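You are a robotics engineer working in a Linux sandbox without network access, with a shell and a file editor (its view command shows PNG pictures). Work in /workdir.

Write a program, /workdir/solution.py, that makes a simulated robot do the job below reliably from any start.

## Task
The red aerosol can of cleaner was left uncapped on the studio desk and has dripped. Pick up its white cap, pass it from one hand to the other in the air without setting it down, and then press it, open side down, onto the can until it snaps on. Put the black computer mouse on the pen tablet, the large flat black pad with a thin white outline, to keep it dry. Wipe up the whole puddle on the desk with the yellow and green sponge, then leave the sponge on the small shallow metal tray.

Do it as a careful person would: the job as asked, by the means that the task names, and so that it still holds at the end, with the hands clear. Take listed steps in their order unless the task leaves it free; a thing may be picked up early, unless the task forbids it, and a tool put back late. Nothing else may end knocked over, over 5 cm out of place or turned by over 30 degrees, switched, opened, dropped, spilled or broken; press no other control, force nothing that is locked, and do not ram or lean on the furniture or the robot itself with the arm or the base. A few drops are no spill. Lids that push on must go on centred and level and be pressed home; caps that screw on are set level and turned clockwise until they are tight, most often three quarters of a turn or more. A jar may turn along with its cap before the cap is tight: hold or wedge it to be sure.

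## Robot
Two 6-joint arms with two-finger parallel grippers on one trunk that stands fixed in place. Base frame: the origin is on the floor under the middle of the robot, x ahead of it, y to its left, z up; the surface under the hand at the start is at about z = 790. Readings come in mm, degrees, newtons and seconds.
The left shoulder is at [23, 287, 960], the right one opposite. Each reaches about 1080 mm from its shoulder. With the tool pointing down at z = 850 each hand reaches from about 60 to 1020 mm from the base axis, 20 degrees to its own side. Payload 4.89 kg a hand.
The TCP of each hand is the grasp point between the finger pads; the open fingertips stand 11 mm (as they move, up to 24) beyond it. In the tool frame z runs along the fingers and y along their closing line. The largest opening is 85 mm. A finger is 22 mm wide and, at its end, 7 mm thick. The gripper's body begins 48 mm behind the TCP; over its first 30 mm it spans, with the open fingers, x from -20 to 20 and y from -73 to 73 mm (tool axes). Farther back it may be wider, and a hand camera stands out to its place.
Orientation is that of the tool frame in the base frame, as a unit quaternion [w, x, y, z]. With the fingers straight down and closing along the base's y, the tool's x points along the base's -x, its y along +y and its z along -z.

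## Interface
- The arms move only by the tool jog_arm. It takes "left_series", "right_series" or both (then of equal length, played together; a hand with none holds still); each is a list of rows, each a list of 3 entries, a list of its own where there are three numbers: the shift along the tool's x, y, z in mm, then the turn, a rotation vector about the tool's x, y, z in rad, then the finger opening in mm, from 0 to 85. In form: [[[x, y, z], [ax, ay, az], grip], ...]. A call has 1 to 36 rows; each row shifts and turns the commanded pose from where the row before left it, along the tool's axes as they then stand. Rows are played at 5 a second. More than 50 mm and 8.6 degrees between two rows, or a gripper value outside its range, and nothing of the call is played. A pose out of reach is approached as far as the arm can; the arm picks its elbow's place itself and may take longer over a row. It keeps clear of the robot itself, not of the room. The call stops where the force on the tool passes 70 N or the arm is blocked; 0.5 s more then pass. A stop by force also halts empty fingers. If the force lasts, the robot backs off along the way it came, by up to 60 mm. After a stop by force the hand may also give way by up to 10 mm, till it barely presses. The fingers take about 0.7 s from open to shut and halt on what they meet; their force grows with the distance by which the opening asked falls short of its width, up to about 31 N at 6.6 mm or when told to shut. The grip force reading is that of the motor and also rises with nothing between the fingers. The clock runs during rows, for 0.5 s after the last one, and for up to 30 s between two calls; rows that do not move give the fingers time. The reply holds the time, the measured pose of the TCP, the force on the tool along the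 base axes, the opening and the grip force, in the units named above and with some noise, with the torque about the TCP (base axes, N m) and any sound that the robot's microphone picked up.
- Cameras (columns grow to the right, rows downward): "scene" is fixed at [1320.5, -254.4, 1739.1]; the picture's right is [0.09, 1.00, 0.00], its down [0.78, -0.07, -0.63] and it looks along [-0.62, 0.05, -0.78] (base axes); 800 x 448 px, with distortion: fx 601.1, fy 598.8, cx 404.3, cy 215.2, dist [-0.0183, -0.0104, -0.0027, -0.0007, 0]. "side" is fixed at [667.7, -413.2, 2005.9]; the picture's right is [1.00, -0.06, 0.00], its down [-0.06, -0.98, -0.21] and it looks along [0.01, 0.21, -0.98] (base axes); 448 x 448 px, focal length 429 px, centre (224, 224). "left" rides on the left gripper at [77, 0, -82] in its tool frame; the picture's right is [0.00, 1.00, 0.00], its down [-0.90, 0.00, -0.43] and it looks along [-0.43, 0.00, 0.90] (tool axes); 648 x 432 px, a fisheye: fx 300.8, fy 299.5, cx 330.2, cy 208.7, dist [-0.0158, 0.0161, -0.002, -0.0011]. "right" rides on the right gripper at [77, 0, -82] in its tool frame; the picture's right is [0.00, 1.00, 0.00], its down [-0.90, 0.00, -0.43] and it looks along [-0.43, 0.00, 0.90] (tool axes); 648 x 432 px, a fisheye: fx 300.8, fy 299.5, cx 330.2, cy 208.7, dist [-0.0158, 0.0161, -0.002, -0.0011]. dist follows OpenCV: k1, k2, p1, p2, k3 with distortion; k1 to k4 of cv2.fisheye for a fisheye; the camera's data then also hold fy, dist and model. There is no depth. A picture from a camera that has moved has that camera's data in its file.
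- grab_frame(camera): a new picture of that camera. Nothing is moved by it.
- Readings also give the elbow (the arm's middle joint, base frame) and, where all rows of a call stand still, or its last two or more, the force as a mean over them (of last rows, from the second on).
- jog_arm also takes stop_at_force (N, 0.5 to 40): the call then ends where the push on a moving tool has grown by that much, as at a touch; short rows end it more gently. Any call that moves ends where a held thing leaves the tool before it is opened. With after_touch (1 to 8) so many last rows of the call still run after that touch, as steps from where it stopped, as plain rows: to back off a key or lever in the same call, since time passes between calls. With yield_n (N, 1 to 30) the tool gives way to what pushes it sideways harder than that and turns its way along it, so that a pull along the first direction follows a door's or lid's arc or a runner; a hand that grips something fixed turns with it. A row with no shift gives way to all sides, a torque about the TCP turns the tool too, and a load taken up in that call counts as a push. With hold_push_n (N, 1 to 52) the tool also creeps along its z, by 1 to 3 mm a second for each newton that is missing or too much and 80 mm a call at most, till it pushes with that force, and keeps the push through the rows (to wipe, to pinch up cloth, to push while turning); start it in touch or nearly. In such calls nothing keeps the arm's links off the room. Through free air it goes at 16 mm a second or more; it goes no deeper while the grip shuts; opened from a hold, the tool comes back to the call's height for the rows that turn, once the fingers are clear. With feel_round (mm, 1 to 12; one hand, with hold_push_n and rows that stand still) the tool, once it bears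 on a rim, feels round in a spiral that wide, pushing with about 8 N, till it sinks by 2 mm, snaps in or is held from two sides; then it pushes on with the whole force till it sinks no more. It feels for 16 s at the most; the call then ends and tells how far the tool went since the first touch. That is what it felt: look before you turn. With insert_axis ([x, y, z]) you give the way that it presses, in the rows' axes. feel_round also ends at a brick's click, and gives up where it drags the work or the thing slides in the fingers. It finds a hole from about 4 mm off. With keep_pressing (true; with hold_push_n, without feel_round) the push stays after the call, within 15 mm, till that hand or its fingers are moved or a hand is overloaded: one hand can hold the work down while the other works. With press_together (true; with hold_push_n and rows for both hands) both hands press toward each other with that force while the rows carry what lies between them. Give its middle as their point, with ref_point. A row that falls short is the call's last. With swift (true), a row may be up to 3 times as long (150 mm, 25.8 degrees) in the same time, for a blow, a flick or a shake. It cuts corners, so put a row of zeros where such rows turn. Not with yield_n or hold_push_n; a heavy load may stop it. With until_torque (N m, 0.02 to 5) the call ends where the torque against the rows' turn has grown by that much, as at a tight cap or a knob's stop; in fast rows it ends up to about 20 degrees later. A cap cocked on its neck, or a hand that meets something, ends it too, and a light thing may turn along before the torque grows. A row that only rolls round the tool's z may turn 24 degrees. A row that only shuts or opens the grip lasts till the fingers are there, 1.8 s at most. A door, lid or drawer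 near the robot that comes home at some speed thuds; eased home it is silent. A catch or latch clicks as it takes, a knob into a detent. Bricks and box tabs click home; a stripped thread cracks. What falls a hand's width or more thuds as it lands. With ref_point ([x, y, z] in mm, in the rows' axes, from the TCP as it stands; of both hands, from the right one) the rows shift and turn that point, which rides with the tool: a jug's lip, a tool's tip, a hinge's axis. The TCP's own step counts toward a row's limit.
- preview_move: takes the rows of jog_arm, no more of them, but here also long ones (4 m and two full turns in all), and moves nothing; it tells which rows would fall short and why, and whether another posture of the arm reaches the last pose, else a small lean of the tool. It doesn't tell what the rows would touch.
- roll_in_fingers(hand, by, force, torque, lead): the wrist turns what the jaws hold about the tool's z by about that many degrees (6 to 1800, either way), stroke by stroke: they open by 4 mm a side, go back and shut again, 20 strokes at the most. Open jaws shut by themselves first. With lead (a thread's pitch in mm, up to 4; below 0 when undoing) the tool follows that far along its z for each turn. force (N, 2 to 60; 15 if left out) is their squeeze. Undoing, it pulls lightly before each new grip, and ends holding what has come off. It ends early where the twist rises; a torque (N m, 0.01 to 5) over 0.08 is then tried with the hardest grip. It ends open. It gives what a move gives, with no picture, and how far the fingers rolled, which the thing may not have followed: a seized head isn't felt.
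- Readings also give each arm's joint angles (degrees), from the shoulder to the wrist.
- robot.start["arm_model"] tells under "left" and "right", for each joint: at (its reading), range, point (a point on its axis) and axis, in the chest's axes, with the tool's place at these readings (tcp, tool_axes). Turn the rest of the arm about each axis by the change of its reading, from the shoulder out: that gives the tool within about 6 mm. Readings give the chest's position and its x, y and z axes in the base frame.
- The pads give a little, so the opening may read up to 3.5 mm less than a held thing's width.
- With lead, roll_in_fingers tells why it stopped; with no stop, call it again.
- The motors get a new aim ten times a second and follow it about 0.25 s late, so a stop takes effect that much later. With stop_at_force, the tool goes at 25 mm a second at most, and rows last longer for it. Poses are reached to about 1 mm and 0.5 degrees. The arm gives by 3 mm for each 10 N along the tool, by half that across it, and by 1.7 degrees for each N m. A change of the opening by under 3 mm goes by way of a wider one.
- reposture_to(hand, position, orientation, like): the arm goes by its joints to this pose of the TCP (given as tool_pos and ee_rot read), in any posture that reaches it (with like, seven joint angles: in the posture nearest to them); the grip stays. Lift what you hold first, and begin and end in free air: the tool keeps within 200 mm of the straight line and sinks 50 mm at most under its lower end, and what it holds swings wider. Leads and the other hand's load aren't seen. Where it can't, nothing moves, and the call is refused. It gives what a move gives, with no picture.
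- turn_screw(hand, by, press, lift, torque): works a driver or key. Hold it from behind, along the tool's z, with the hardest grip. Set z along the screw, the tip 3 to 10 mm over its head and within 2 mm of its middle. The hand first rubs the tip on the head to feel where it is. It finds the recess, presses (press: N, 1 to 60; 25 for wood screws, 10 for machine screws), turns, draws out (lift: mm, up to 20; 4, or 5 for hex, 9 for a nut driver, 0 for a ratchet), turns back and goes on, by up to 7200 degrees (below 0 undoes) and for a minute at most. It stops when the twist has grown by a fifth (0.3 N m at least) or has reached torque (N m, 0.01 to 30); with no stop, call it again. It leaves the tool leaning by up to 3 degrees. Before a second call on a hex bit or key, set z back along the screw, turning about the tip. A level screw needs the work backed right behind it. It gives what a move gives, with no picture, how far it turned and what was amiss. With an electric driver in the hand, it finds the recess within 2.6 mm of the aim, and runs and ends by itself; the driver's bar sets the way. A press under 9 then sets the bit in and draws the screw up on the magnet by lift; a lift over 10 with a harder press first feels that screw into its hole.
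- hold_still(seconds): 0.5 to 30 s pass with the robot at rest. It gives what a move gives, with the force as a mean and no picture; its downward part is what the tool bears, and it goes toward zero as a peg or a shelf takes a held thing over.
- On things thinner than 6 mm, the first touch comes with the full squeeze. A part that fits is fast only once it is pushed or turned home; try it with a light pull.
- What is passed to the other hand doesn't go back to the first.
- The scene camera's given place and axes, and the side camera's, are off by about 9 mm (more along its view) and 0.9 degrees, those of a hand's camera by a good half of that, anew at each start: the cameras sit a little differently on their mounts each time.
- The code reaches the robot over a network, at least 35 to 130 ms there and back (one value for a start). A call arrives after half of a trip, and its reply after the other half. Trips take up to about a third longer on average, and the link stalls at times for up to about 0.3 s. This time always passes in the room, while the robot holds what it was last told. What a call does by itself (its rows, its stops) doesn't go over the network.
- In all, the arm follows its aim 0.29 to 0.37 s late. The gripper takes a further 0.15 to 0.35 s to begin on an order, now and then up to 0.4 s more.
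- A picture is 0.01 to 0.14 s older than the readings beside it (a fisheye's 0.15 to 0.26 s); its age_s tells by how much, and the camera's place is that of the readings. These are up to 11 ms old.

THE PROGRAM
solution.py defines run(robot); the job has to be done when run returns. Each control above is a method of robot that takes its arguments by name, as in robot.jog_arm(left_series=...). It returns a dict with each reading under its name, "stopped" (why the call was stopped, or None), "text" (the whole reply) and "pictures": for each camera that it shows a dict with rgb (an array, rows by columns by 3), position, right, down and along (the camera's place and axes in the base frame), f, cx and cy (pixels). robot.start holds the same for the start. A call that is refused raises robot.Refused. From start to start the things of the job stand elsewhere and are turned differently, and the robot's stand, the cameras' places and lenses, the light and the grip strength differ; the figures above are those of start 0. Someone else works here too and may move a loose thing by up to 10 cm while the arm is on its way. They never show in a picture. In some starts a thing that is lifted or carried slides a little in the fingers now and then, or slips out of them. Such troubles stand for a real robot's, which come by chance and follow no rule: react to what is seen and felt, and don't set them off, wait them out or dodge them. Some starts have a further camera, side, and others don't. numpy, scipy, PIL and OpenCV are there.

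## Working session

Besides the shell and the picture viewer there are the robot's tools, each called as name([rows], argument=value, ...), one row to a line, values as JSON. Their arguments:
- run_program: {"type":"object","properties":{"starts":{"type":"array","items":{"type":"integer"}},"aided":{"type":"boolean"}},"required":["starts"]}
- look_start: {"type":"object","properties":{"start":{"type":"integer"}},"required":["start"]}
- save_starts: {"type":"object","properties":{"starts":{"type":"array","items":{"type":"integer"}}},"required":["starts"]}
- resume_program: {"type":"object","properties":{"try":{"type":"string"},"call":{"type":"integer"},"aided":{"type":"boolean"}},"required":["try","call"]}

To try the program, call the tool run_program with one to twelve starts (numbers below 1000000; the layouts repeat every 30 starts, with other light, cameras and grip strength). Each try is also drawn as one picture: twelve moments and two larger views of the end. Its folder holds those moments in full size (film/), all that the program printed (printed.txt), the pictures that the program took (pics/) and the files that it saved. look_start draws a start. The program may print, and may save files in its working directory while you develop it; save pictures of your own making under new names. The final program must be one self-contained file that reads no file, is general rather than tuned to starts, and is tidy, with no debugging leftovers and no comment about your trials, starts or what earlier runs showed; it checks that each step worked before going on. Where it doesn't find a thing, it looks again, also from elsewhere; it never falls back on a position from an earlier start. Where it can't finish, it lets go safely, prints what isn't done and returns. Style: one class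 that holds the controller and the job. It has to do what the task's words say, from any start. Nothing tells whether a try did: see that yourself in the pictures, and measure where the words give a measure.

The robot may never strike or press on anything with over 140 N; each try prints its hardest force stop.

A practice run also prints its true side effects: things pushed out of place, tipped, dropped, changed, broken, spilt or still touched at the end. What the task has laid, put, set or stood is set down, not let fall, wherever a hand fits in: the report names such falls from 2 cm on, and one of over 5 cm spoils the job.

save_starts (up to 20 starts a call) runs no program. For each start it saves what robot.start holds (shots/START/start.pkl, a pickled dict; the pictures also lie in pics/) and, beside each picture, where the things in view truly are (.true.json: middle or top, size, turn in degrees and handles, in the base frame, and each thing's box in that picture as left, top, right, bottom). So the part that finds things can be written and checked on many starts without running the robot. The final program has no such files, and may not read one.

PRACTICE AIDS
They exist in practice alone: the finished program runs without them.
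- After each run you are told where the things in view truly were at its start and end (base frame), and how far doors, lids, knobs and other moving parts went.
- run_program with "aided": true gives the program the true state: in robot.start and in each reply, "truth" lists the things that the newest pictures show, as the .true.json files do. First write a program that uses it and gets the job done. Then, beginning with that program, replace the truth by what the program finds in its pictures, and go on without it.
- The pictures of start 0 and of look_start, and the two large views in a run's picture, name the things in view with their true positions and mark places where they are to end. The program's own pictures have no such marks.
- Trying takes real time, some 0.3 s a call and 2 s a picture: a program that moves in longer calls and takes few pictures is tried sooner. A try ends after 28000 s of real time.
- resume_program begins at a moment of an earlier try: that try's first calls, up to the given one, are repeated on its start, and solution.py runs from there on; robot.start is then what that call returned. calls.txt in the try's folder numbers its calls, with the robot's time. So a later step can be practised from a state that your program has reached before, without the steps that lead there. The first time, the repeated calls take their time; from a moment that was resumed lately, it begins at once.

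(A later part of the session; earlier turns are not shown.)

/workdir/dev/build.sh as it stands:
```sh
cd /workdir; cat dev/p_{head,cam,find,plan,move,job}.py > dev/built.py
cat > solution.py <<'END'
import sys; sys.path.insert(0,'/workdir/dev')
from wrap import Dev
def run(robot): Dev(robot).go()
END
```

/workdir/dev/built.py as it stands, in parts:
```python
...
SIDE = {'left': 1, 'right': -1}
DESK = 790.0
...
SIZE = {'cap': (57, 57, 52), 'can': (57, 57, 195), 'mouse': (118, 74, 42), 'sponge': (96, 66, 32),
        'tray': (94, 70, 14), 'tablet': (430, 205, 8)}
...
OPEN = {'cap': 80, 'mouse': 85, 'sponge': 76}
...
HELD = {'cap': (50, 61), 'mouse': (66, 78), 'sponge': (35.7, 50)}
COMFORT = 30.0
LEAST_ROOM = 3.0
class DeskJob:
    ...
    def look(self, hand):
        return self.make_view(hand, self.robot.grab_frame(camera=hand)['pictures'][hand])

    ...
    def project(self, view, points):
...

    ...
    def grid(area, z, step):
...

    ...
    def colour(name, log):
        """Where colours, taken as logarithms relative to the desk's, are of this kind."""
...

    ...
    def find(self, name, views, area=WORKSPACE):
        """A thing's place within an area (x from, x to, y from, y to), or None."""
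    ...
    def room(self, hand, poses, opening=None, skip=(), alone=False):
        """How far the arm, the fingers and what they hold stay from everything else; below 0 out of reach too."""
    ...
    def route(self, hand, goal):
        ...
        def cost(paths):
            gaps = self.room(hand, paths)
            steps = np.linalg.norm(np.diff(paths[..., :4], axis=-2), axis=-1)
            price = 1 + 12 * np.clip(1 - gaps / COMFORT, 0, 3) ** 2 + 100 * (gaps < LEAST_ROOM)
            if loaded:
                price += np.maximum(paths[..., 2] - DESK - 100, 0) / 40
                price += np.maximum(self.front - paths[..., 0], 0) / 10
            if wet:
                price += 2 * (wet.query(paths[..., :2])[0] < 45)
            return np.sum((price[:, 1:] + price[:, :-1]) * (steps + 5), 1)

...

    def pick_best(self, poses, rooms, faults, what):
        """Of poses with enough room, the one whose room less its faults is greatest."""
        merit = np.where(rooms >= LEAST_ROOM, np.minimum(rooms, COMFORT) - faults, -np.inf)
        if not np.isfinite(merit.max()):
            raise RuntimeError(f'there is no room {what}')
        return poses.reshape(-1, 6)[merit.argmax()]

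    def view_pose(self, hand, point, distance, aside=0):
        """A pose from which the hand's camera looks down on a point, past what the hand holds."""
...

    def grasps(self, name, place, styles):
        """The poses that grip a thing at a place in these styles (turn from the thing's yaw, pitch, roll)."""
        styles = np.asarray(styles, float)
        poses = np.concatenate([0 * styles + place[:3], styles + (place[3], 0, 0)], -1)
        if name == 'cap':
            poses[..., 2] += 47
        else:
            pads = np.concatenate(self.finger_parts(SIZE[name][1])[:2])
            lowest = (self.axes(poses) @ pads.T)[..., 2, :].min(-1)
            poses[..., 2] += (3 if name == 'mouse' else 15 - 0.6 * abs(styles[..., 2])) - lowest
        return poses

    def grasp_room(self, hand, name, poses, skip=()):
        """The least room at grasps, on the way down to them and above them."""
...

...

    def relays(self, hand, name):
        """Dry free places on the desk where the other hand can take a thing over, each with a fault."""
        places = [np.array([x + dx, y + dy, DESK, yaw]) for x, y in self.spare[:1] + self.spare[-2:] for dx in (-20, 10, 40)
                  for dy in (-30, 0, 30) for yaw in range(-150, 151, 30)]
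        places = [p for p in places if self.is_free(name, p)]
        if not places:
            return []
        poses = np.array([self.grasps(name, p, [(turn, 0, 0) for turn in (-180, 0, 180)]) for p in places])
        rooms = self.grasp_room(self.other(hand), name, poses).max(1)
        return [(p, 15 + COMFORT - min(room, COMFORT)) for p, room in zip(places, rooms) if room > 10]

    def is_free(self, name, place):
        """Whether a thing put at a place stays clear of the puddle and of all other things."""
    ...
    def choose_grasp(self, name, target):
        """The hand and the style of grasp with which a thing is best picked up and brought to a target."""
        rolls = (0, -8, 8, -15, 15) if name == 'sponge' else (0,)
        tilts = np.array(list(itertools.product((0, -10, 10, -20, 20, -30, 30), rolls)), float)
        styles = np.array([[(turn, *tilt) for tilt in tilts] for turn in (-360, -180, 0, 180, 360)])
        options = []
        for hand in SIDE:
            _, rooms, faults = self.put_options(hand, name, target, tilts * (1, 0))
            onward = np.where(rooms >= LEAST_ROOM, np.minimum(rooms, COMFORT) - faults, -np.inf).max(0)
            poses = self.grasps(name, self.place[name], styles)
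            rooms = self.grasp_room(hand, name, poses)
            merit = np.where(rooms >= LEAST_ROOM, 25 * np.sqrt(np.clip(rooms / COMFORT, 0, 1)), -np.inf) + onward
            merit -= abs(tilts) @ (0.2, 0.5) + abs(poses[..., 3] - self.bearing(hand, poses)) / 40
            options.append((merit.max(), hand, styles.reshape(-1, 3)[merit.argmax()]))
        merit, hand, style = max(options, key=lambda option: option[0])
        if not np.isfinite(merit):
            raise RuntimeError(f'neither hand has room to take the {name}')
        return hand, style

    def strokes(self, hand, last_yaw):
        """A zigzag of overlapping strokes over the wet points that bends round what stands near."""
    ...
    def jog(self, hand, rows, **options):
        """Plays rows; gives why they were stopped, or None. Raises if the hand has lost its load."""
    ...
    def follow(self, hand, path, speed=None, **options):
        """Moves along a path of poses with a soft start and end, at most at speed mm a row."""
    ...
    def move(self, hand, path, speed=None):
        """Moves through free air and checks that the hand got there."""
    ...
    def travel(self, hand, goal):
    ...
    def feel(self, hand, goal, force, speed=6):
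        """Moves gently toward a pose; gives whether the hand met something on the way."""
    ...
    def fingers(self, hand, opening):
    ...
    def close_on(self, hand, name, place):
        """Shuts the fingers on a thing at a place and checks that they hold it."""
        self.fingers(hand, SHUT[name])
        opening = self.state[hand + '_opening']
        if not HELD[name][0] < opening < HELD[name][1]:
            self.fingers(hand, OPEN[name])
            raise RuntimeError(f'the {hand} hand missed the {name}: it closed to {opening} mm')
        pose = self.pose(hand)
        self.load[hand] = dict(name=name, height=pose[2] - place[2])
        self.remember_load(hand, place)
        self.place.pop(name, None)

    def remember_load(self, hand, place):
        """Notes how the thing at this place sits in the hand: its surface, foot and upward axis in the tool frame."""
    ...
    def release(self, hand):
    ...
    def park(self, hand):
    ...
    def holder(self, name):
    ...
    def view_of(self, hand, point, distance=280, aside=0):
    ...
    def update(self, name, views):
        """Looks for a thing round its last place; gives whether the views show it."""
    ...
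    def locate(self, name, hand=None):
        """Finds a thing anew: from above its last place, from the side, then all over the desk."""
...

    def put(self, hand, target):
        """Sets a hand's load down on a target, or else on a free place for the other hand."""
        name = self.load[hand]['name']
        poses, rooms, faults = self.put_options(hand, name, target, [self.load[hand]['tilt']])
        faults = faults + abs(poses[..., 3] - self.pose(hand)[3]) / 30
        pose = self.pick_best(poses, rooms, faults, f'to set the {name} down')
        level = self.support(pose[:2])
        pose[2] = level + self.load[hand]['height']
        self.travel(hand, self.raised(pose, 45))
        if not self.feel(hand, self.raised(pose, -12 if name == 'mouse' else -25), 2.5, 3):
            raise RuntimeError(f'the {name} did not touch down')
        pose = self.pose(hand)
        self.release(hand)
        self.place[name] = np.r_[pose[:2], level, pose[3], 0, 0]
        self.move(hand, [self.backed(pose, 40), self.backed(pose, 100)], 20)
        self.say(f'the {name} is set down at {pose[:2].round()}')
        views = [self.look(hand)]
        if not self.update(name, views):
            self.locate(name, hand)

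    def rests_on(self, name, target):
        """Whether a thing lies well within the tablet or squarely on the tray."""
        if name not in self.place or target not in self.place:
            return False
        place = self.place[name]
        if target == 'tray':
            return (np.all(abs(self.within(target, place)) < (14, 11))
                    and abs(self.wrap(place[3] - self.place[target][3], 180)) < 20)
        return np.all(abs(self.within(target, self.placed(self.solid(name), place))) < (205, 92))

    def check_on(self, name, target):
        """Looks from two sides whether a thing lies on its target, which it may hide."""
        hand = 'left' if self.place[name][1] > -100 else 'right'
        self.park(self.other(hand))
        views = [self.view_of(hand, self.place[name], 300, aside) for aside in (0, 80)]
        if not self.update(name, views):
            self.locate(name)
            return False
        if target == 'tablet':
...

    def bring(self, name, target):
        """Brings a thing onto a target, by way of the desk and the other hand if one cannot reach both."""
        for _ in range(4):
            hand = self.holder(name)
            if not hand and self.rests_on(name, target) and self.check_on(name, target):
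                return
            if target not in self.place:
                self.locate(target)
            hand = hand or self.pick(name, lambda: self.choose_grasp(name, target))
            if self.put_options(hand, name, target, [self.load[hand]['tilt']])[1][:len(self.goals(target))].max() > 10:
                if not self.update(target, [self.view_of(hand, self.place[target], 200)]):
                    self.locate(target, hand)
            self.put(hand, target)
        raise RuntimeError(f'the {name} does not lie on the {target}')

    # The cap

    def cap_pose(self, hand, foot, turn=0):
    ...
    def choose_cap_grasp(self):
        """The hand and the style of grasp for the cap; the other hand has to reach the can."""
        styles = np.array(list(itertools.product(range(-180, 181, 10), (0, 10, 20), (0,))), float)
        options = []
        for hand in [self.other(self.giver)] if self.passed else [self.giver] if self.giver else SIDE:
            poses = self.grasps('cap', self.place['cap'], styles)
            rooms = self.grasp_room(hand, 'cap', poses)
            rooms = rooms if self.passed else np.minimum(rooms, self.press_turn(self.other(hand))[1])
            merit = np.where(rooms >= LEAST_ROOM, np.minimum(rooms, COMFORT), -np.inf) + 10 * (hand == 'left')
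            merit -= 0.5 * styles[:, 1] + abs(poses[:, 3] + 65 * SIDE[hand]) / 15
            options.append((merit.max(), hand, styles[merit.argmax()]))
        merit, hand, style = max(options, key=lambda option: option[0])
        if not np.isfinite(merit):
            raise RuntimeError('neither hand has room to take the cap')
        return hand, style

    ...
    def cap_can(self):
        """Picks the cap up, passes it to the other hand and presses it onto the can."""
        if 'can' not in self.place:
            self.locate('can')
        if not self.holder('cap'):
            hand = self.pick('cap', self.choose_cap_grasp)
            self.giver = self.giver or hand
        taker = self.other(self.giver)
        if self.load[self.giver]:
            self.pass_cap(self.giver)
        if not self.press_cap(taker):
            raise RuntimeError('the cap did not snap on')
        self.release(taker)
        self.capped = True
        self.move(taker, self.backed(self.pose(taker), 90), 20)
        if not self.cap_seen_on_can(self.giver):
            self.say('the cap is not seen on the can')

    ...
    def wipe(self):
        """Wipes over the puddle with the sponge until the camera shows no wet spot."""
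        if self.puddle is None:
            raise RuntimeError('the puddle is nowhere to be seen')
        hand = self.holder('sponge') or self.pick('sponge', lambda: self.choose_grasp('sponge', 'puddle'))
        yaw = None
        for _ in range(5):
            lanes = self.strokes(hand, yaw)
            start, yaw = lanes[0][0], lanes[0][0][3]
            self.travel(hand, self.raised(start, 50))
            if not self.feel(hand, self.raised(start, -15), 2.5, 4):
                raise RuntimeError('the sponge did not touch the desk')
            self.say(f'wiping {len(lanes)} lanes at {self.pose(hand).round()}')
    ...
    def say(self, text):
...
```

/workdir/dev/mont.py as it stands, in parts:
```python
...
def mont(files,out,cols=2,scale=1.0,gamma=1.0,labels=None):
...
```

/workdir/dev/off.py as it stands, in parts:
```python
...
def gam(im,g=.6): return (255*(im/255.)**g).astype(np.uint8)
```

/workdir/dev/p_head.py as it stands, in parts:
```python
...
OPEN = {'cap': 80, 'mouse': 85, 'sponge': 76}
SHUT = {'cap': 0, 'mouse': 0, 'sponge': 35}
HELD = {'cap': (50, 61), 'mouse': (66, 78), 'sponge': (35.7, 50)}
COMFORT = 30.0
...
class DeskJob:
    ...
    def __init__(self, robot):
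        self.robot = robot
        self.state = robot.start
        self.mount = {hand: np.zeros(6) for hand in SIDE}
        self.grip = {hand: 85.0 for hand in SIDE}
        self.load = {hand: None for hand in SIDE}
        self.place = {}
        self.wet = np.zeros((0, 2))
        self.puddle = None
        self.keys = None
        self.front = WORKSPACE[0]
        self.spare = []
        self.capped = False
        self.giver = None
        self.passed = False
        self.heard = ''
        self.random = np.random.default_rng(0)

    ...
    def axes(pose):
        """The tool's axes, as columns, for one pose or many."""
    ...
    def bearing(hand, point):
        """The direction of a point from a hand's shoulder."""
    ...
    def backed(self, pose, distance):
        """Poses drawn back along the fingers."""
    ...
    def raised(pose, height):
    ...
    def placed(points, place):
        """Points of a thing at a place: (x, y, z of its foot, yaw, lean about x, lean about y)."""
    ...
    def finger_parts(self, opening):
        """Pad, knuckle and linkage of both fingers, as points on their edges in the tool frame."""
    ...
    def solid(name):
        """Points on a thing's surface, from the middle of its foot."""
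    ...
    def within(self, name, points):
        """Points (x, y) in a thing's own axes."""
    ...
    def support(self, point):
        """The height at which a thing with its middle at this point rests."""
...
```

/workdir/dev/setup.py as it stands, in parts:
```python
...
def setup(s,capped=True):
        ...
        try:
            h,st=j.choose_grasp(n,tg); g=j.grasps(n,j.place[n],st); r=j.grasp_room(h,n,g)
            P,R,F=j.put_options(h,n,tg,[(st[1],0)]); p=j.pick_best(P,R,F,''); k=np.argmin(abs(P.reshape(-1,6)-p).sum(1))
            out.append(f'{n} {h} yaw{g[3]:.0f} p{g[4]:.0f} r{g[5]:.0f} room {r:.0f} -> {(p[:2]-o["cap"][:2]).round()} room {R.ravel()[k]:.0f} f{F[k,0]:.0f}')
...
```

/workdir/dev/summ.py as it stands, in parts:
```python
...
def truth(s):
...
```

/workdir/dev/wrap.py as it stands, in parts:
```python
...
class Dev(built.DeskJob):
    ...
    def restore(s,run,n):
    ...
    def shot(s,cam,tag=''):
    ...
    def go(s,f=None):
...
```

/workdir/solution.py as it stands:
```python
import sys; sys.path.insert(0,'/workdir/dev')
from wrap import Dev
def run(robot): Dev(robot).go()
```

View /workdir/dev/m1.png

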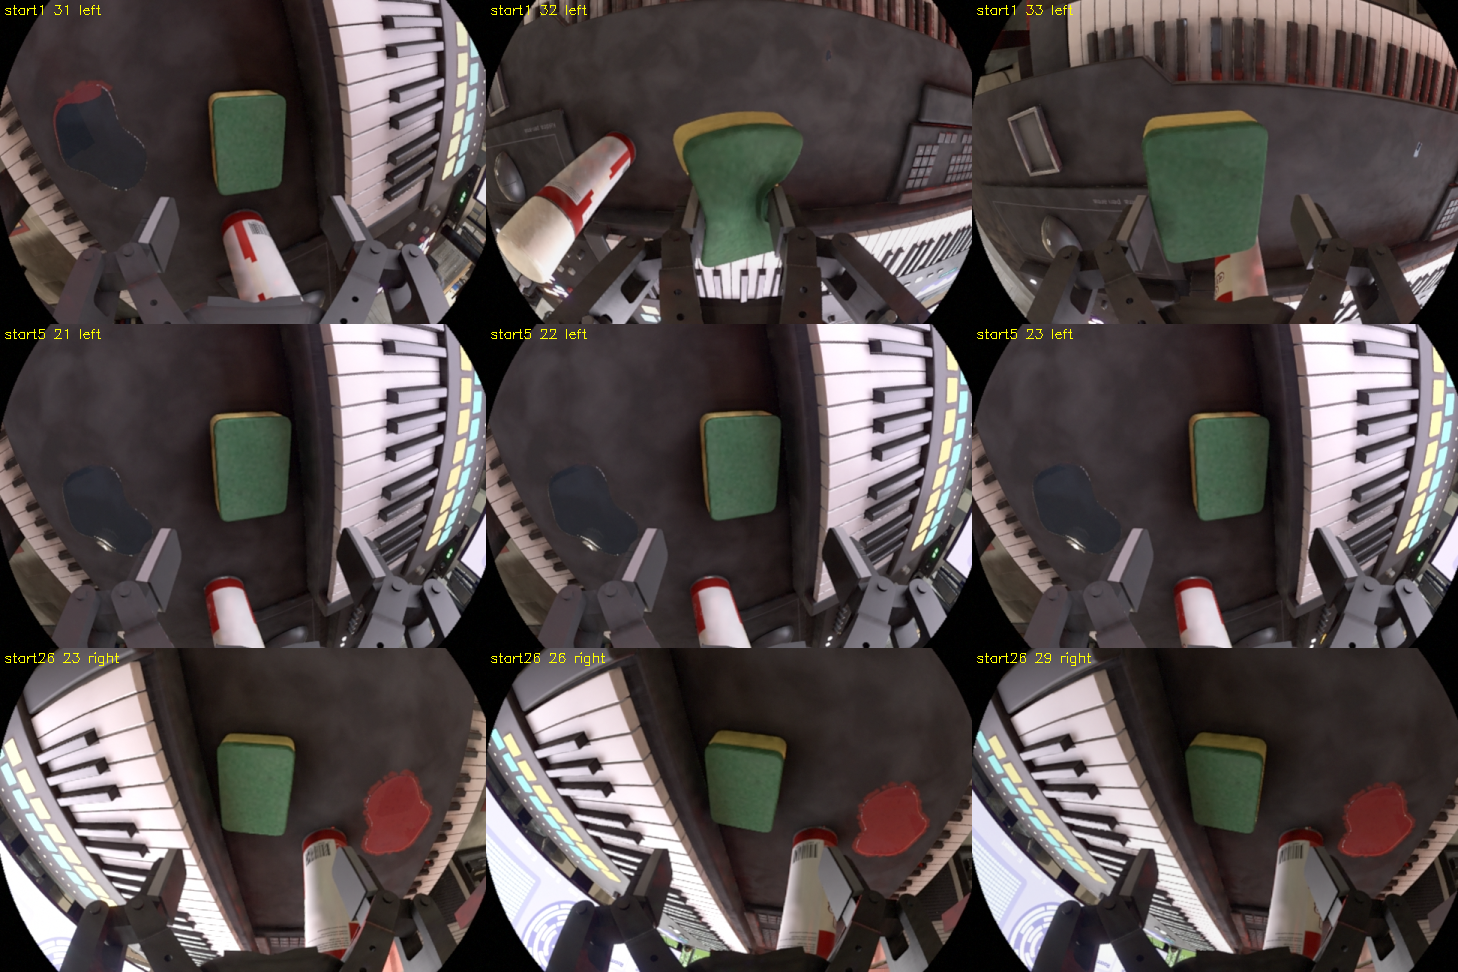

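```bash
cd /workdir; sed -n '/done: cap/,/done: mouse/p' runs/012_start24/out.txt | cut -c1-175; grep -h "find tablet" runs/012_start{7,17,21}/out.txt | cut -c1-150; sed -n '/done: cap/,/now at/p' runs/012_start21/out.txt | cut -c1-150; grep -h "grip.* 3[0-9]\.[0-9] \|grip .* 7[0-9]\.[0-9] 4" runs/012_*/out.txt | cut -c1-100; sed -n '/done: puddle/,$p' runs/012_start21/out.txt | grep -v find | cut -c1-130
```

```text
 108.3 c44 [16] done: cap pressed onto the can
 127.4 c47 [17]   find mouse [717.7 271.6 790.   71.5   0.    0. ] 0.66@717,271 0.66@717,271 0.65@717,271
 135.3 c50 [17]   grip right [716.1 273.3 811.8  71.5  20.2  -0.2] 72.8 41.5
 149.7 c52 [17]   right [ 626.9 -223.9  887.    17.2   12.9    0.4] F[-0.6, 0.4, 0.1] stopped in row 28 (right hand): the held thing left the tool 
 149.7 c52 [17] the mouse slipped out of the right hand
 157.6 c55 [18]   find mouse [ 633.4 -213.3  790.    26.5    0.     0. ] 0.59@633,-213 0.59@633,-213 0.43@767,-94
 164.7 c57 [19]   find mouse [ 633.4 -213.1  790.    26.2    0.     0. ] 0.52@633,-213 0.52@633,-213 0.26@777,-100
 172.3 c60 [19]   grip right [ 634.3 -212.4  808.5   26.1    0.     0. ] 73.6 41.5
 174.8 c61 [19]   right [ 632.9 -213.5  867.4   26.1    0.2   -0.1] F[0.7, -0.1, -0.5] stopped in row 7 (right hand): the held thing left the tool; 
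 174.8 c61 [19] the mouse slipped out of the right hand
 182.9 c64 [20]   find mouse [ 630.5 -210.6  790.    30.1    0.     0. ] 0.58@630,-210 0.58@630,-210 0.28@766,-93
 190.7 c67 [20]   grip right [ 630.5 -210.4  808.2   29.9   -0.    -0.1] 73.9 41.8
 198.9 c70 [21]   find tablet [ 676.6 -587.7  790.    89.5    0.     0. ] 0.69@676,-587 0.47@676,-559 0.39@676,-613
 208.8 c72 [21]   right [ 677.1 -586.6  816.    30.1    0.1   -0. ] F[0.0, -0.2, 0.5] stopped in row 25 (right hand): the force on the tool change 
 212.9 c74 [21] the mouse is set down at [ 677. -587.]
 212.9 c75 [22]   find mouse [ 675.1 -586.6  798.    29.6    0.     0. ] 0.53@675,-586 0.53@674,-586 0.23@545,-479
 218.3 c79 [24]   find mouse [ 675.5 -586.5  798.    29.5    0.     0. ] 0.63@675,-586 0.63@675,-586 0.23@709,-597
 218.3 c79 [24]   find tablet [ 676.8 -587.9  790.    89.4    0.     0. ] 0.88@676,-587 0.65@676,-614 0.64@677,-560
 218.3 c79 [24] done: mouse on the tablet
  21.4 c12 [8]   find tablet [ 751.2 -391.3  790.    92.9    0.     0. ] 0.55@751,-391 0.45@752,-415 0.44@749,-365
 162.5 c53 [17]   find tablet None 0.35@745,-294 0.34@748,-359 0.34@751,-427
 165.7 c55 [18]   find tablet [ 745.8 -306.3  790.    92.9    0.     0. ] 0.42@745,-306 0.42@748,-359 0.42@751,-424
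 185.2 c64 [21]   find tablet [ 750.3 -389.8  790.    92.9    0.     0. ] 0.83@750,-389 0.83@750,-389 0.69@748,-362
  21.2 c12 [8]   find tablet [ 749.1 -389.7  790.    92.9    0.     0. ] 0.66@749,-389 0.52@750,-416 0.51@747,-365
 231.4 c79 [26]   find tablet [ 752.8 -445.   790.    92.9    0.     0. ] 0.43@752,-444 0.43@749,-382 0.43@751,-418
 253.8 c88 [29]   find tablet [ 749.3 -389.4  790.    93.     0.     0. ] 0.87@749,-389 0.64@747,-362 0.64@750,-416
  21.6 c12 [8]   find tablet [ 749.6 -389.4  790.    93.     0.     0. ] 0.57@749,-389 0.45@750,-413 0.44@748,-363
 216.8 c74 [22]   find tablet [ 754.  -473.5  790.    92.8    0.     0. ] 0.41@754,-473 0.41@749,-390 0.41@752,-446
 238.6 c83 [25]   find tablet [ 749.3 -389.2  790.    92.9    0.     0. ] 0.82@749,-389 0.64@750,-411 0.63@750,-415
 113.1 c44 [16] done: cap pressed onto the can
 125.8 c47 [17]   find mouse [699.  243.2 790.  122.8   0.    0. ] 0.78@698,243 0.73@698,243 0.73@698,243
 136.8 c51 [17] the left hand missed the mouse: it closed to 0.0 mm
 143.9 c54 [18]   find mouse [644.4 288.6 790.  133.4   0.    0. ] 0.67@644,288 0.24@728,319 0.22@629,205
 143.9 c54 [18] the mouse is now at [644. 289.]
 287.3 c100 [32]   grip left [ 782.8   29.5  824.5 -105.2   -0.    14.9] 37.8 8.4
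 222.7 c86 [27]   grip left [655.9 218.3 824.3  14.9   0.3  -0.3] 38.4 9.4
 326.5 c114 [31]   grip right [ 509.8 -110.9  824.5   59.9   -0.1   -0.2] 38.4 9.8
 118.7 c42 [18]   grip right [ 604.   -84.7 1026.6   31.6   83.    -0. ] 56.8 31.7
 271.9 c94 [30]   grip left [736.1  36.3 828.  -52.1  20.1   0.3] 37.6 8.5
 365.0 c122 [34]   grip right [ 560.5 -108.7  824.4   60.9    0.1   -0.3] 38.0 9.0
  81.6 c28 [12]   grip right [ 605.7  -80.3 1028.    31.9   82.9   -0.2] 56.1 30.5
 257.3 c89 [26]   grip left [ 742.7   85.8  825.7 -101.4   -0.1   15.3] 36.6 8.9
 401.5 c139 [40]   grip left [683.9  98.3 824.6 -10.6   0.2  -0.2] 37.3 9.7
  80.1 c28 [12]   grip right [ 604.5  -82.7 1027.7   31.8   83.1    0. ] 56.4 41.7
 135.3 c50 [17]   grip right [716.1 273.3 811.8  71.5  20.2  -0.2] 72.8 41.5
 172.3 c60 [19]   grip right [ 634.3 -212.4  808.5   26.1    0.     0. ] 73.6 41.5
 190.7 c67 [20]   grip right [ 630.5 -210.4  808.2   29.9   -0.    -0.1] 73.9 41.8
 236.5 c84 [25]   grip right [733.4  38.4 824.   80.    0.2 -15.5] 36.8 8.7
  88.7 c28 [12]   grip right [ 605.5  -82.3 1027.3   31.6   83.2   -0.1] 56.3 34.5
  93.8 c28 [12]   grip right [ 649.7  -77.7 1027.5   30.3   83.1   -0.1] 56.4 34.5
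  83.6 c26 [11]   grip right [ 606.2  -82.1 1026.3   31.6   83.    -0. ] 56.3 25.9
 205.6 c70 [22]   grip left [721.6  58.  825.  -89.8   0.1   0.2] 36.9 9.3
 298.5 c100 [27] done: puddle wiped up
 317.8 c104 [28]   left [ 541.1 -284.9  848.    53.9    0.4    0. ] F[-0.7, -0.5, 1.7] stopped in row 21 (left hand): the force on
 327.5 c109 [28] the sponge is set down at [ 541. -285.]
 361.7 c125 [35]   left [ 639.3   50.4 1099.8  -50.1  -19.7    0.1] F[-0.3, 0.4, 0.2]  thud
 401.5 c139 [40]   grip left [683.9  98.3 824.6 -10.6   0.2  -0.2] 37.3 9.7
 425.8 c146 [41]   left [ 541.5 -284.7  841.2   53.6    0.1   -0.1] F[1.1, 0.5, 2.2] stopped in row 25 (left hand): the force on t
 436.1 c151 [41] the sponge is set down at [ 542. -285.]
 450.8 c158 [44]   check [ 540.  -284.4  801.8   53.5    0.     0. ]
 450.8 c158 [44] done: sponge on the tray
 456.4 c159 [44] real 1220 {'left': array([ 3.7,  2.6, -5.4,  0.4,  0.4, -0.2]), 'right': array([ 1.2,  3.3,  0.5,  0.3, -0.2, -0.
```

```bash
cd /workdir; cat > dev/ed.py <<'E'
H,C,M,J,P,F=['/workdir/dev/p_%s.py'%n for n in('head','cam','move','job','plan','find')]
def sub(f,a,b):
    s=open(f).read(); assert s.count(a)==1,(f,s.count(a),a); open(f,'w').write(s.replace(a,b))
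def func(f,name,new):
    """replace a method (with its decorator, if the new text has one) by new text"""
    import re
    s=open(f).read(); m=re.search(r'(    @staticmethod\n)?    def %s\(.*?(?=\n    def |\n    @|\n    # |\n\ndef |\Z)'%name,s,re.S); assert m,name
    open(f,'w').write(s[:m.start()]+new.strip('\n')+'\n'+s[m.end():] if new.strip() else s[:m.start()]+s[m.end()+1:])
E
cat > dev/e1.py <<'E'
from ed import *
func(P,'grasps','''
    def grasps(self, name, place, styles):
        """The poses that grip a thing at a place in these styles (turn from the thing's yaw, pitch)."""
        turn, pitch = np.moveaxis(np.asarray(styles, float), -1, 0)
        poses = np.stack(np.broadcast_arrays(*place[:3], place[3] + turn, pitch, 0), -1)
        if name == 'cap':
            poses[..., 2] += 47
        else:
            pads = np.concatenate(self.finger_parts(SIZE[name][1])[:2])
            poses[..., 2] += (2 if name == 'mouse' else 15) - (self.axes(poses) @ pads.T)[..., 2, :].min(-1)
        return poses
''')
func(P,'relays','''
    def relays(self, hand, name):
        """Dry free places on the desk where the other hand can take a thing over, each with a fault."""
        places = [np.array([x + dx, y + dy, DESK, yaw]) for x, y in self.spare for dx in (-20, 10, 40)
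                  for dy in (-30, 0, 30) for yaw in range(-150, 151, 30)]
        places = [p for p in places if self.clearance(name, p) > 20]
        if not places:
            return []
        poses = np.array([self.grasps(name, p, [(turn, 0) for turn in (-180, 0, 180)]) for p in places])
        rooms = self.grasp_room(self.other(hand), name, poses).max(1)
        return [(p, 20 + COMFORT - min(room, COMFORT)) for p, room in zip(places, rooms) if room > 10]
''')
func(P,'is_free','''
    def clearance(self, name, place):
        """How far a thing put at a place stays from the puddle and from all other things."""
        points = self.placed(self.solid(name)[:36] * (1, 1, 0), np.r_[place[:4], 0, 0])[:, :2]
        gaps = [np.max(abs(self.within(other, points)) - np.divide(SIZE[other][:2], 2), 1).min()
                for other in self.place if other != name]
        return min(gaps + [spatial.distance.cdist(points, self.wet).min(initial=100) - 5])
''')
func(P,'put_options','''
    def put_options(self, hand, name, target, pitches):
        """For each goal and each pitch of the hand, the pose that sets a thing down, its room and its fault."""
        goals = self.goals(target)
        count = len(goals)
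        goals += self.relays(hand, name) if target != 'puddle' else []
        poses = np.array([self.grasps(name, place, [(0, pitch) for pitch in pitches]) for place, _ in goals])
        rooms = np.concatenate([self.grasp_room(hand, name, part, skip)
                                for part, skip in ((poses[:count], (target,)), (poses[count:], ())) if len(part)])
        return poses, rooms, np.array([fault for _, fault in goals])[:, None]

    @staticmethod
    def merit(rooms, faults=0):
        """How good poses are, from their room and their faults; minus infinity without enough room."""
        return np.where(rooms >= LEAST_ROOM, COMFORT * np.sqrt(np.clip(rooms / COMFORT, 0, 1)) - faults, -np.inf)
''')
func(P,'choose_grasp','''
    def choose_grasp(self, name, targets):
        """The hand and the style of grasp with which a thing is best picked up and brought to its targets."""
        pitches = np.array([0, -10, 10, -20, 20])
        styles = np.array([[(turn, pitch) for pitch in pitches] for turn in (-360, -180, 0, 180, 360)])
        poses = self.grasps(name, self.place[name], styles)
        options = []
        for hand in SIDE:
            merit = self.merit(self.grasp_room(hand, name, poses) - 3,
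                               abs(pitches) / 3 + abs(poses[..., 3] - self.bearing(hand, poses)) / 40)
            for target in targets:
                merit += self.merit(*self.put_options(hand, name, target, pitches)[1:]).max(0)
            options.append((merit.max(), hand, styles.reshape(-1, 2)[merit.argmax()]))
        merit, hand, style = max(options, key=lambda option: option[0])
        return (hand, style) if np.isfinite(merit) else (None, None)

    def choose_drag(self, name):
        """The hand and the two poses between which fingertips on its top draw a thing into the open."""
        place, options = self.place[name], []
        turns = range(-180, 181, 30) if name == 'cap' else (-360, -180, 0, 180, 360)
        for direction, distance in itertools.product(np.exp(1j * np.radians(range(0, 360, 30))), (25, 45, 70)):
            shift = distance * np.array([direction.real, direction.imag, 0, 0, 0, 0])
            gap = min(self.clearance(name, place + part * shift) for part in (0.5, 1))
            if gap < min(self.clearance(name, place), 12) or place[0] + shift[0] < min(self.front + 20, place[0]):
                continue
            grasps = self.grasps(name, place + shift, [(turn, 0) for turn in turns])
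            after = max(self.grasp_room(hand, name, grasps).max() for hand in SIDE)
            options.append((self.merit(after - 3, distance / 10), shift))
        merit, shift = max(options, key=lambda option: option[0], default=(-np.inf, np.zeros(6)))
        starts = np.array([(*place[:2], place[2] + SIZE[name][2] + 23, yaw, 0, 0) for yaw in range(-150, 151, 15)])
        stages = [self.raised(starts + part * shift, height) for part in (0, 1) for height in (-5, 60)]
        for hand in sorted(SIDE, key=lambda hand: -SIDE[hand] * place[1]):
            rooms = self.room(hand, stages, 20, (name,), alone=True).min(0)
            if np.isfinite(merit) and rooms.max() > LEAST_ROOM:
                start = self.pick_best(starts, rooms, abs(starts[:, 3]) / 30, f'to draw the {name} out')
                return hand, start, start + shift
        raise RuntimeError(f'neither hand has room to take the {name}')
''')
func(P,'pick_best','''
    def pick_best(self, poses, rooms, faults, what):
        """Of poses with enough room, the one with the greatest merit."""
        merit = self.merit(rooms, faults)
        if not np.isfinite(merit.max()):
            raise RuntimeError(f'there is no room {what}')
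        return poses.reshape(-1, 6)[merit.argmax()]
''')
sub(P,"""                price += np.maximum(paths[..., 2] - DESK - 100, 0) / 40
""","""                price += np.maximum(paths[..., 2] - self.load[hand]['height'] - DESK - 30, 0) / 30
""")
func(J,'pick','''
    def drag(self, name):
        """Draws a thing that cannot be gripped where it lies into the open."""
        self.locate(name)
        hand, start, end = self.choose_drag(name)
        self.park(self.other(hand))
        self.grip[hand] = 20.0 if name == 'sponge' else 8.0
        self.travel(hand, self.raised(start, 50))
        if not self.feel(hand, self.raised(start, -9), 2, 3):
            raise RuntimeError(f'the fingertips did not meet the {name}')
        end[2] = self.pose(hand)[2]
        self.say(f'  drag {self.pose(hand)} {end} {self.state[hand + "_force"]}')
        self.follow(hand, end, 5)
        self.place[name][:2] = self.pose(hand)[:2]
        self.move(hand, self.raised(end, 50), 15)
        self.say(f'the {name} is drawn into the open')

    def approach(self, hand, name, style):
        """Brings the open fingers down round a thing, looking on the way; gives whether it stayed in place."""
        self.park(self.other(hand))
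        self.grip[hand] = 85.0
        expected = self.place[name].copy()
        self.travel(hand, self.backed(self.grasps(name, expected, style), 100))
        for stage, tolerance in ((45, 12), (0, 6)):
            if not self.update(name, [self.look(hand)]):
                self.move(hand, self.backed(self.grasps(name, expected, style), 100))
                self.locate(name, hand)
                return False
            grasp = self.grasps(name, self.place[name], style)
            if np.linalg.norm(self.place[name][:2] - expected[:2]) > tolerance or self.grasp_room(hand, name, grasp) < 1:
                self.move(hand, self.backed(self.grasps(name, expected, style), 100))
                return False
            expected = self.place[name].copy()
            self.grip[hand] = float(OPEN[name])
            if stage:
                self.move(hand, self.backed(grasp, stage), 20)
            elif self.feel(hand, grasp, 4):
                raise RuntimeError(f'the {hand} hand met something on its way down to the {name}')
        self.find(name, [self.look(hand)], (expected[0] - 100, expected[0] + 100, expected[1] - 100, expected[1] + 100))
        return True

    def pick(self, name, choose):
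        """Picks a thing up with the hand and in the style that choose() gives; gives the hand."""
        if name not in self.place:
            self.locate(name)
        for _ in range(5):
            hand, style = choose()
            if not hand:
                self.drag(name)
            elif self.approach(hand, name, style):
                grasp = self.pose(hand)
                self.close_on(hand, name, self.place[name])
                self.load[hand]['pitch'] = style[1]
                self.move(hand, self.raised(grasp, 25 if name == 'mouse' else 45), 12)
                return hand
        raise RuntimeError(f'the {name} is not where it can be gripped')
''')
func(J,'put','''
    def put(self, hand, target):
        """Sets a hand's load down on a target, or else on a free place for the other hand."""
        name = self.load[hand]['name']
        poses, rooms, faults = self.put_options(hand, name, target, [self.load[hand]['pitch']])
        faults = faults + abs(poses[..., 3] - self.pose(hand)[3]) / 30
        pose = self.pick_best(poses, rooms, faults, f'to set the {name} down')
        level = self.support(pose[:2])
        pose[2] = level + self.load[hand]['height']
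        self.travel(hand, self.raised(pose, 22 if name == 'mouse' else 40))
        if not self.feel(hand, self.raised(pose, -12 if name == 'mouse' else -25), 2, 3):
            raise RuntimeError(f'the {name} did not touch down')
        pose = self.pose(hand)
        self.release(hand)
        self.place[name] = np.r_[pose[:2], level, pose[3], 0, 0]
        self.laid.add(name)
        self.say(f'the {name} is set down at {pose[:2].round()}')
        for _ in range(4):
            self.move(hand, [self.backed(pose, 40), self.backed(pose, 100)], 15)
            view = self.look(hand)
            if name != 'sponge' or not self.sponge_in_hand(hand, view):
                break
            self.say('the sponge clings to a finger')
            self.laid.discard(name)
            self.move(hand, self.raised(pose, 8), 15)
            self.jog(hand, [[[0, shift, 0], [0, 0, 0], 85] for shift in (8, -16, 16, -16, 8)])
        if not self.update(name, [view]):
            self.locate(name, hand)

    def sponge_in_hand(self, hand, view):
        """Whether a view shows the sponge between the fingers."""
        pose = self.pose(hand)
        points = self.grid((-20, 0, -12, 13), 8, 2).reshape(-1, 3) @ self.axes(pose).T + pose[:3]
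        column, row = self.project(view, points).astype(int).T
        tint = view['tint'][row, column]
        self.say(f"  in hand {np.mean(self.colour('green', tint) | self.colour('yellow', tint)):.2f}")
        return np.mean(self.colour('green', tint) | self.colour('yellow', tint)) > 0.3
''')
func(J,'bring','''
    def bring(self, name, target):
        """Brings a thing onto a target, by way of the desk and the other hand if one cannot reach both."""
        for _ in range(5):
            hand = self.holder(name)
            if name in self.laid and self.rests_on(name, target) and self.check_on(name, target):
                return
            if target not in self.place:
                self.locate(target)
            hand = hand or self.pick(name, lambda: self.choose_grasp(name, [target]))
            rooms = self.put_options(hand, name, target, [self.load[hand]['pitch']])[1]
            if target == 'tray' and rooms[:len(self.goals(target))].max() > 10:
                if not self.update(target, [self.view_of(hand, self.place[target], 200)]):
                    self.locate(target, hand)
            self.put(hand, target)
        raise RuntimeError(f'the {name} does not lie on the {target}')
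''')
sub(J,"self.choose_grasp('sponge', 'puddle'))","self.choose_grasp('sponge', targets))")
sub(J,"""        hand = self.holder('sponge') or""","""        targets = ['puddle'] + ['tray'] * ('tray' in self.place)
        hand = self.holder('sponge') or""")
sub(J,"(0, 10, 20), (0,))), float)","(0, 10, 20))), float)")
sub(J,"""        if not np.isfinite(merit):
            raise RuntimeError('neither hand has room to take the cap')
        return hand, style
""","""        return (hand, style) if np.isfinite(merit) else (None, None)
""")
sub(J,"""            hand = self.pick('cap', self.choose_cap_grasp)
""","""            hand = self.pick('cap', self.choose_cap_grasp)
            self.spare.append(self.pose(hand)[:2])
""")
sub(M,"        self.place.pop(name, None)\n","        self.place.pop(name, None)\n        self.laid.discard(name)\n")
sub(H,"        self.passed = False\n","        self.passed = False\n        self.laid = set()\n")
sub(H,"'sponge': 35}","'sponge': 38}")
sub(H,"(35.7, 50)","(36, 50)")
sub(M,"if not HELD[name][0] < opening < HELD[name][1]:","if not HELD[name][0] < opening < HELD[name][1] or self.state[hand + '_gripper_force'] < 3:")
E
python dev/e1.py; bash dev/build.sh; cat > dev/t.py <<'E'
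from setup import *
for s in range(30):
    j,o=setup(s); t=time.time(); out=[]
    for n,tg in (('mouse',['tablet']),('sponge',['puddle','tray'])):
        try:
            h,st=j.choose_grasp(n,tg)
            if not h:
                h,a,b=j.choose_drag(n); out.append(f'DRAG {h} {a[3]} {(b-a)[:2].round()}'); j.place[n]+=b-a; h,st=j.choose_grasp(n,tg)
            g=j.grasps(n,j.place[n],st); r=j.grasp_room(h,n,g)
            P,R,F=j.put_options(h,n,tg[-1],[st[1]]); p=j.pick_best(P,R,F,''); k=np.argmin(abs(P.reshape(-1,6)-p).sum(1))
            out.append(f'{n} {h[0]} y{g[3]:.0f} p{g[4]:.0f} room {r:.0f} -> {R.ravel()[k]:.0f} f{F[k,0]:.0f}')
        except RuntimeError as e: out.append(str(e))
        if n=='mouse': j.place['mouse'][:2]=o['tablet'][:2]
    print(s,' | '.join(out),round(time.time()-t,1))
E
python dev/t.py; nproc
```

```text
0 mouse r y93 p0 room 60 -> 36 f0 | sponge r y80 p10 room 8 -> 56 f0 4.7
1 mouse l y-90 p0 room 8 -> 46 f20 | DRAG left 0.0 [-25.   0.] | sponge r y-105 p10 room 13 -> 60 f0 5.2
2 mouse r y82 p10 room 58 -> 32 f0 | sponge r y111 p-20 room 13 -> 60 f0 4.4
3 mouse r y-27 p0 room 32 -> 36 f0 | sponge l y-90 p0 room 20 -> 38 f20 3.3
4 mouse r y129 p0 room 60 -> 36 f0 | sponge l y7 p0 room 56 -> 60 f0 4.6
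5 mouse r y6 p10 room 60 -> 32 f0 | DRAG left 0.0 [-45.   0.] | sponge l y-101 p0 room 32 -> 37 f20 4.6
6 mouse r y-10 p20 room 47 -> 32 f0 | sponge l y48 p10 room 32 -> 52 f0 4.0
7 mouse r y123 p0 room 60 -> 36 f0 | sponge l y-90 p0 room 20 -> 56 f0 2.9
8 mouse r y135 p0 room 60 -> 36 f0 | sponge l y13 p20 room 50 -> 51 f0 3.5
9 mouse r y-16 p0 room 60 -> 60 f0 | sponge l y14 p0 room 47 -> 60 f0 2.8
10 mouse r y-3 p0 room 60 -> 36 f0 | sponge l y-159 p0 room 27 -> 36 f0 3.0
11 mouse r y-11 p0 room 60 -> 36 f0 | sponge l y45 p10 room 22 -> 60 f0 3.4
12 mouse r y121 p0 room 60 -> 60 f0 | sponge l y29 p0 room 51 -> 60 f0 4.6
13 mouse r y18 p10 room 58 -> 32 f0 | sponge l y-85 p10 room 27 -> 60 f0 3.9
14 mouse r y94 p0 room 53 -> 36 f0 | sponge l y15 p0 room 25 -> 51 f20 4.9
15 mouse r y1 p10 room 60 -> 32 f0 | sponge r y17 p10 room 22 -> 60 f0 4.3
16 mouse r y6 p0 room 60 -> 36 f0 | sponge r y-113 p0 room 9 -> 60 f0 4.4
17 mouse l y-46 p0 room 60 -> 46 f20 | sponge r y-52 p-10 room 6 -> 60 f0 3.5
18 mouse r y60 p10 room 60 -> 32 f0 | sponge l y-55 p0 room 36 -> 60 f0 2.4
19 mouse r y117 p0 room 60 -> 36 f0 | sponge r y-90 p20 room 19 -> 60 f0 2.4
20 mouse r y19 p10 room 39 -> 60 f0 | DRAG left 0.0 [-39.  22.] | sponge r y91 p-10 room 18 -> 56 f0 4.1
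21 mouse l y-57 p0 room 38 -> 45 f20 | DRAG left 0.0 [-39.  22.] | sponge l y-101 p0 room 36 -> 54 f0 5.6
22 mouse r y60 p0 room 60 -> 36 f0 | sponge l y-25 p10 room 35 -> 53 f0 2.6
23 mouse r y91 p0 room 60 -> 36 f0 | sponge r y92 p-10 room 13 -> 60 f0 3.7
24 mouse r y71 p20 room 20 -> 46 f0 | sponge r y80 p10 room 6 -> 42 f0 4.5
25 mouse r y-24 p0 room 60 -> 36 f0 | DRAG left 0.0 [-39.  22.] | sponge l y-96 p0 room 39 -> 43 f0 3.2
26 mouse l y19 p0 room 51 -> 45 f20 | DRAG left 0.0 [-61. -35.] | sponge r y81 p10 room 45 -> 60 f0 5.7
27 mouse r y-2 p20 room 34 -> 60 f0 | sponge r y106 p0 room 60 -> 38 f0 2.1
28 mouse r y-23 p0 room 60 -> 60 f0 | sponge l y-87 p0 room 44 -> 60 f0 2.1
29 mouse r y3 p10 room 37 -> 60 f0 | DRAG left 0.0 [-39.  22.] | sponge l y-117 p0 room 41 -> 44 f20 3.0
2
```

```bash
cd /workdir; cat > solution.py <<'E'
import sys,pickle; sys.path.insert(0,'/workdir/dev')
from wrap import Dev,np,built
def run(robot):
    j=Dev(robot).restore('012_start26',76)
    def f():
        hand=j.pick('sponge',lambda:j.choose_grasp('sponge',['puddle','tray']))
        j.say(str(j.truth['bench sponge']))
        P=[]
        for aside in (0,70):
            P.append(j.view_pose(hand,j.puddle.mean(0),270,aside)); j.travel(hand,P[-1]); j.shot(hand,'before')
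        lanes=j.strokes(hand,None)
        for lane in lanes:
            j.travel(hand,j.raised(lane[0],50)); j.feel(hand,j.raised(lane[0],-15),2.5,4); lane[:,2]=j.pose(hand)[2]
            j.say(f'{lane[0]} {lane[-1]}')
            j.follow(hand,lane,14,hold_push_n=6); j.say(f"{j.pose(hand)} {j.state[hand+'_force']} {j.state[hand+'_opening']} {j.state[hand+'_gripper_force']}")
            j.move(hand,j.raised(j.pose(hand),50),15)
            j.travel(hand,P[0]); j.shot(hand,'after')
        j.travel(hand,P[1]); j.shot(hand,'after')
        j.wet=j.wet[:0]
        j.bring('sponge','tray')
    j.go(f)
E
```

```text
(no output)
```

resume_program(try="012_start26", call=76, aided=true)

```text
start 26: the program ran to its end; ended at 451 s after 63 calls; force stops 0; side effects: none; picture: runs/013_start26/film.png
truly, at the start (base frame, mm): lid middle [580.0, -80.0, 816.0], turned -90.0 degrees; oven cleaner can middle [682.0, 114.0, 887.0], turned -87.0 degrees; computer mouse middle [710.0, 274.0, 811.0], turned -71.0 degrees; pen tablet middle [740.0, -390.0, 794.0], turned -87.0 degrees; bench sponge middle [755.0, 16.0, 806.0]; parts tray middle [557.0, -320.0, 797.0], turned 15.0 degrees
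truly, at the end (base frame, mm): lid middle [682.0, 112.0, 980.0], turned -78.0 degrees; oven cleaner can middle [682.0, 112.0, 887.0], turned -87.0 degrees; computer mouse middle [748.0, -363.0, 819.0], turned -62.0 degrees; pen tablet middle [740.0, -390.0, 794.0], turned -87.0 degrees; bench sponge middle [557.0, -326.0, 820.0]; parts tray middle [557.0, -320.0, 797.0], turned 15.0 degrees; stage piano a sharp seven key middle [477.0, -279.0, 736.0], turned to -0.0 degrees (shut 0.0, open 3.0); stage piano g sharp seven key middle [477.0, -253.0, 736.0], turned to -0.0 degrees (shut 0.0, open 3.0); stage piano f sharp seven key middle [477.0, -227.0, 736.0], turned to -0.0 degrees (shut 0.0, open 3.0); stage piano d sharp seven key middle [477.0, -184.0, 736.0], turned to -0.0 degrees (shut 0.0, open 3.0); stage piano c eight key middle [450.0, -312.0, 728.0], turned to -0.0 degrees (shut 0.0, open 3.0); stage piano a seven key middle [439.0, -266.0, 728.0], turned to -0.0 degrees (shut 0.0, open 3.0); stage piano b seven key middle [440.0, -291.0, 728.0], turned to -0.0 degrees (shut 0.0, open 3.0); stage piano g seven key middle [439.0, -240.0, 728.0], turned to -0.0 degrees (shut 0.0, open 3.0); stage piano c sharp seven key middle [477.0, -156.0, 736.0], turned to -0.0 degrees (shut 0.0, open 3.0); stage piano f seven key middle [440.0, -215.0, 728.0], turned to -0.0 degrees (shut 0.0, open 3.0)
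truly, parts that move: clip launcher track one pan knob turns from 0 (shut) to 270 (open) degrees: 135 at the start, 135 to 135 on the way, 135 at the end; clip launcher track two pan knob turns from 0 (shut) to 270 (open) degrees: 135 at the start, 135 to 135 on the way, 135 at the end; clip launcher track three pan knob turns from 0 (shut) to 270 (open) degrees: 135 at the start, 135 to 135 on the way, 135 at the end; clip launcher track four pan knob turns from 0 (shut) to 270 (open) degrees: 135 at the start, 135 to 135 on the way, 135 at the end; workstation c seven key turns from 0 (shut) to 3 (open) degrees: -0 at the start, -0 to -0 on the way, -0 at the end; workstation b six key turns from 0 (shut) to 3 (open) degrees: -0 at the start, -0 to -0 on the way, -0 at the end; clip launcher track five pan knob turns from 0 (shut) to 270 (open) degrees: 135 at the start, 135 to 135 on the way, 135 at the end; workstation a six key turns from 0 (shut) to 3 (open) degrees: -0 at the start, -0 to -0 on the way, -0 at the end
```

```bash
cd /workdir; cut -c1-200 runs/013_start26/out.txt; cat > dev/t.py <<'E'
from off import *
L=pickle.load(open('/workdir/runs/013_start26/log.pkl','rb'))
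ims=[];tags=[]
for i,e in enumerate(L):
    if e['tag']: ims.append(gam(e['pic']['rgb'][20:260,190:470,::-1].copy(),.7)); tags.append(f"{i} {e['tag']}")
mont(ims,'/workdir/dev/m1.png',4,1.3,1,tags)
E
python dev/t.py
```

```text
 242.2 c79 [1]   find sponge [754.7  16.8 790.  -98.8   0.    0. ] 0.91@754,16 0.91@754,16 0.91@754,16
 251.4 c81 [1]   left [754.3  17.1 845.3  -0.1   0.1  -0.2] F[0.8, -0.6, 1.6] stopped in row 27 (left hand): the force on the tool changed 
 251.4 c81 [1]   drag [754.3  17.1 845.3  -0.1   0.1  -0.2] [694.1 -18.2 845.3   0.    0.    0. ] [0.8, -0.6, 1.6]
 258.6 c83 [1] the sponge is drawn into the open
 273.7 c86 [2]   find sponge [696.5 -18.2 790.   80.9   0.    0. ] 0.90@696,-18 0.90@696,-18 0.90@696,-18
 276.1 c88 [3]   find sponge [695.4 -18.1 790.  -98.6   0.    0. ] 0.89@695,-18 0.88@695,-18 0.88@695,-18
 279.9 c90 [4]   find sponge [695.7 -17.7 790.   80.8   0.    0. ] 0.78@695,-17 0.75@695,-17 0.75@695,-17
 282.9 c91 [4]   grip right [696.3 -17.6 826.8  81.4  10.1  -0.1] 39.4 8.2
 286.1 c93 [4] {'name': 'bench sponge', 'centre': [696.0, -18.0, 844.0], 'corners': [[734.0, 19.0, 833.0], [671.0, 29.0, 833.0], [658.0, -56.0, 831.0], [721.0, -66.0, 832.0]], 'top_z': 863.0}
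 309.4 c99 [6]   right [557.  -17.1 833.3  -0.3  -0.5   0.1] F[-0.5, 0.2, 2.3] stopped in row 18 (right hand): the force on the tool change 
 309.4 c99 [6] [557.  -17.  833.3   0.   -0.2   0. ] [557.  175.  833.3   0.   -0.2   0. ]
 314.5 c100 [6] [556.5 173.6 826.2   0.1   0.2  -0.3] [0.2, -2.4, 4.2] 39.2 7.7
 335.0 c105 [7]   right [574.3 175.5 833.   -0.   -0.2   0.2] F[-0.7, 0.4, 2.2] stopped in row 18 (right hand): the force on the tool change 
 335.0 c105 [7] [575.  175.  833.    0.   -0.2   0. ] [575.  -17.  833.    0.   -0.2   0. ]
 340.1 c106 [7] [575.7 -16.8 826.7   0.1  -0.2   0.1] [0.3, 3.4, 4.7] 39.0 7.4
 366.5 c112 [8]   right [598.2 -17.2 833.6   0.1  -0.1  -0.1] F[-0.9, 0.5, 1.3] stopped in row 18 (right hand): the force on the tool change 
 366.5 c112 [8] [599.  -17.  833.6   0.   -0.2   0. ] [599.  175.  833.6   0.   -0.2   0. ]
 371.8 c113 [8] [599.7 174.  826.1  -0.    0.   -0.3] [0.1, -3.7, 6.0] 39.4 8.2
 396.5 c118 [9]   right [616.8 175.  833.7  -0.1  -0.3   0.1] F[-0.8, -0.3, 1.5] stopped in row 18 (right hand): the force on the tool change 
 396.5 c118 [9] [617.  175.  833.7   0.   -0.2   0. ] [617.  -17.  833.7   0.   -0.2   0. ]
 402.2 c119 [9] [617.1 -16.4 826.5   0.2   0.1   0.3] [-0.3, 3.3, 5.7] 39.2 7.7
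 423.1 c127 [12]   find tray [ 559.  -325.5  790.    15.6    0.     0. ] 0.64@558,-325 0.32@438,-288 0.32@692,-251
 433.8 c129 [12]   right [ 559.  -325.7  844.1   15.6    9.9   -0.1] F[0.1, -0.3, 0.9] stopped in row 22 (right hand): the force on the tool change 
 440.5 c133 [12] the sponge is set down at [ 559. -326.]
 443.6 c135 [13]   in hand 0.00
 443.6 c135 [13]   find sponge [ 557.2 -324.2  804.    15.3    0.     0. ] 0.82@557,-324 0.82@557,-324 0.82@557,-324
 450.5 c139 [15]   find sponge [ 557.7 -323.8  804.    15.4    0.     0. ] 0.64@557,-323 0.64@557,-323 0.27@578,-318
 450.5 c139 [15]   check [ 557.6 -323.4  806.    15.4    0.     0. ]
 450.5 c139 [15] real 660 {'left': array([-3.2,  2.5, -0.6,  0. ,  0. ,  0.5]), 'right': array([-6.7, -0.5, -5.3, -0.6, -0.2,  0.1])}
```

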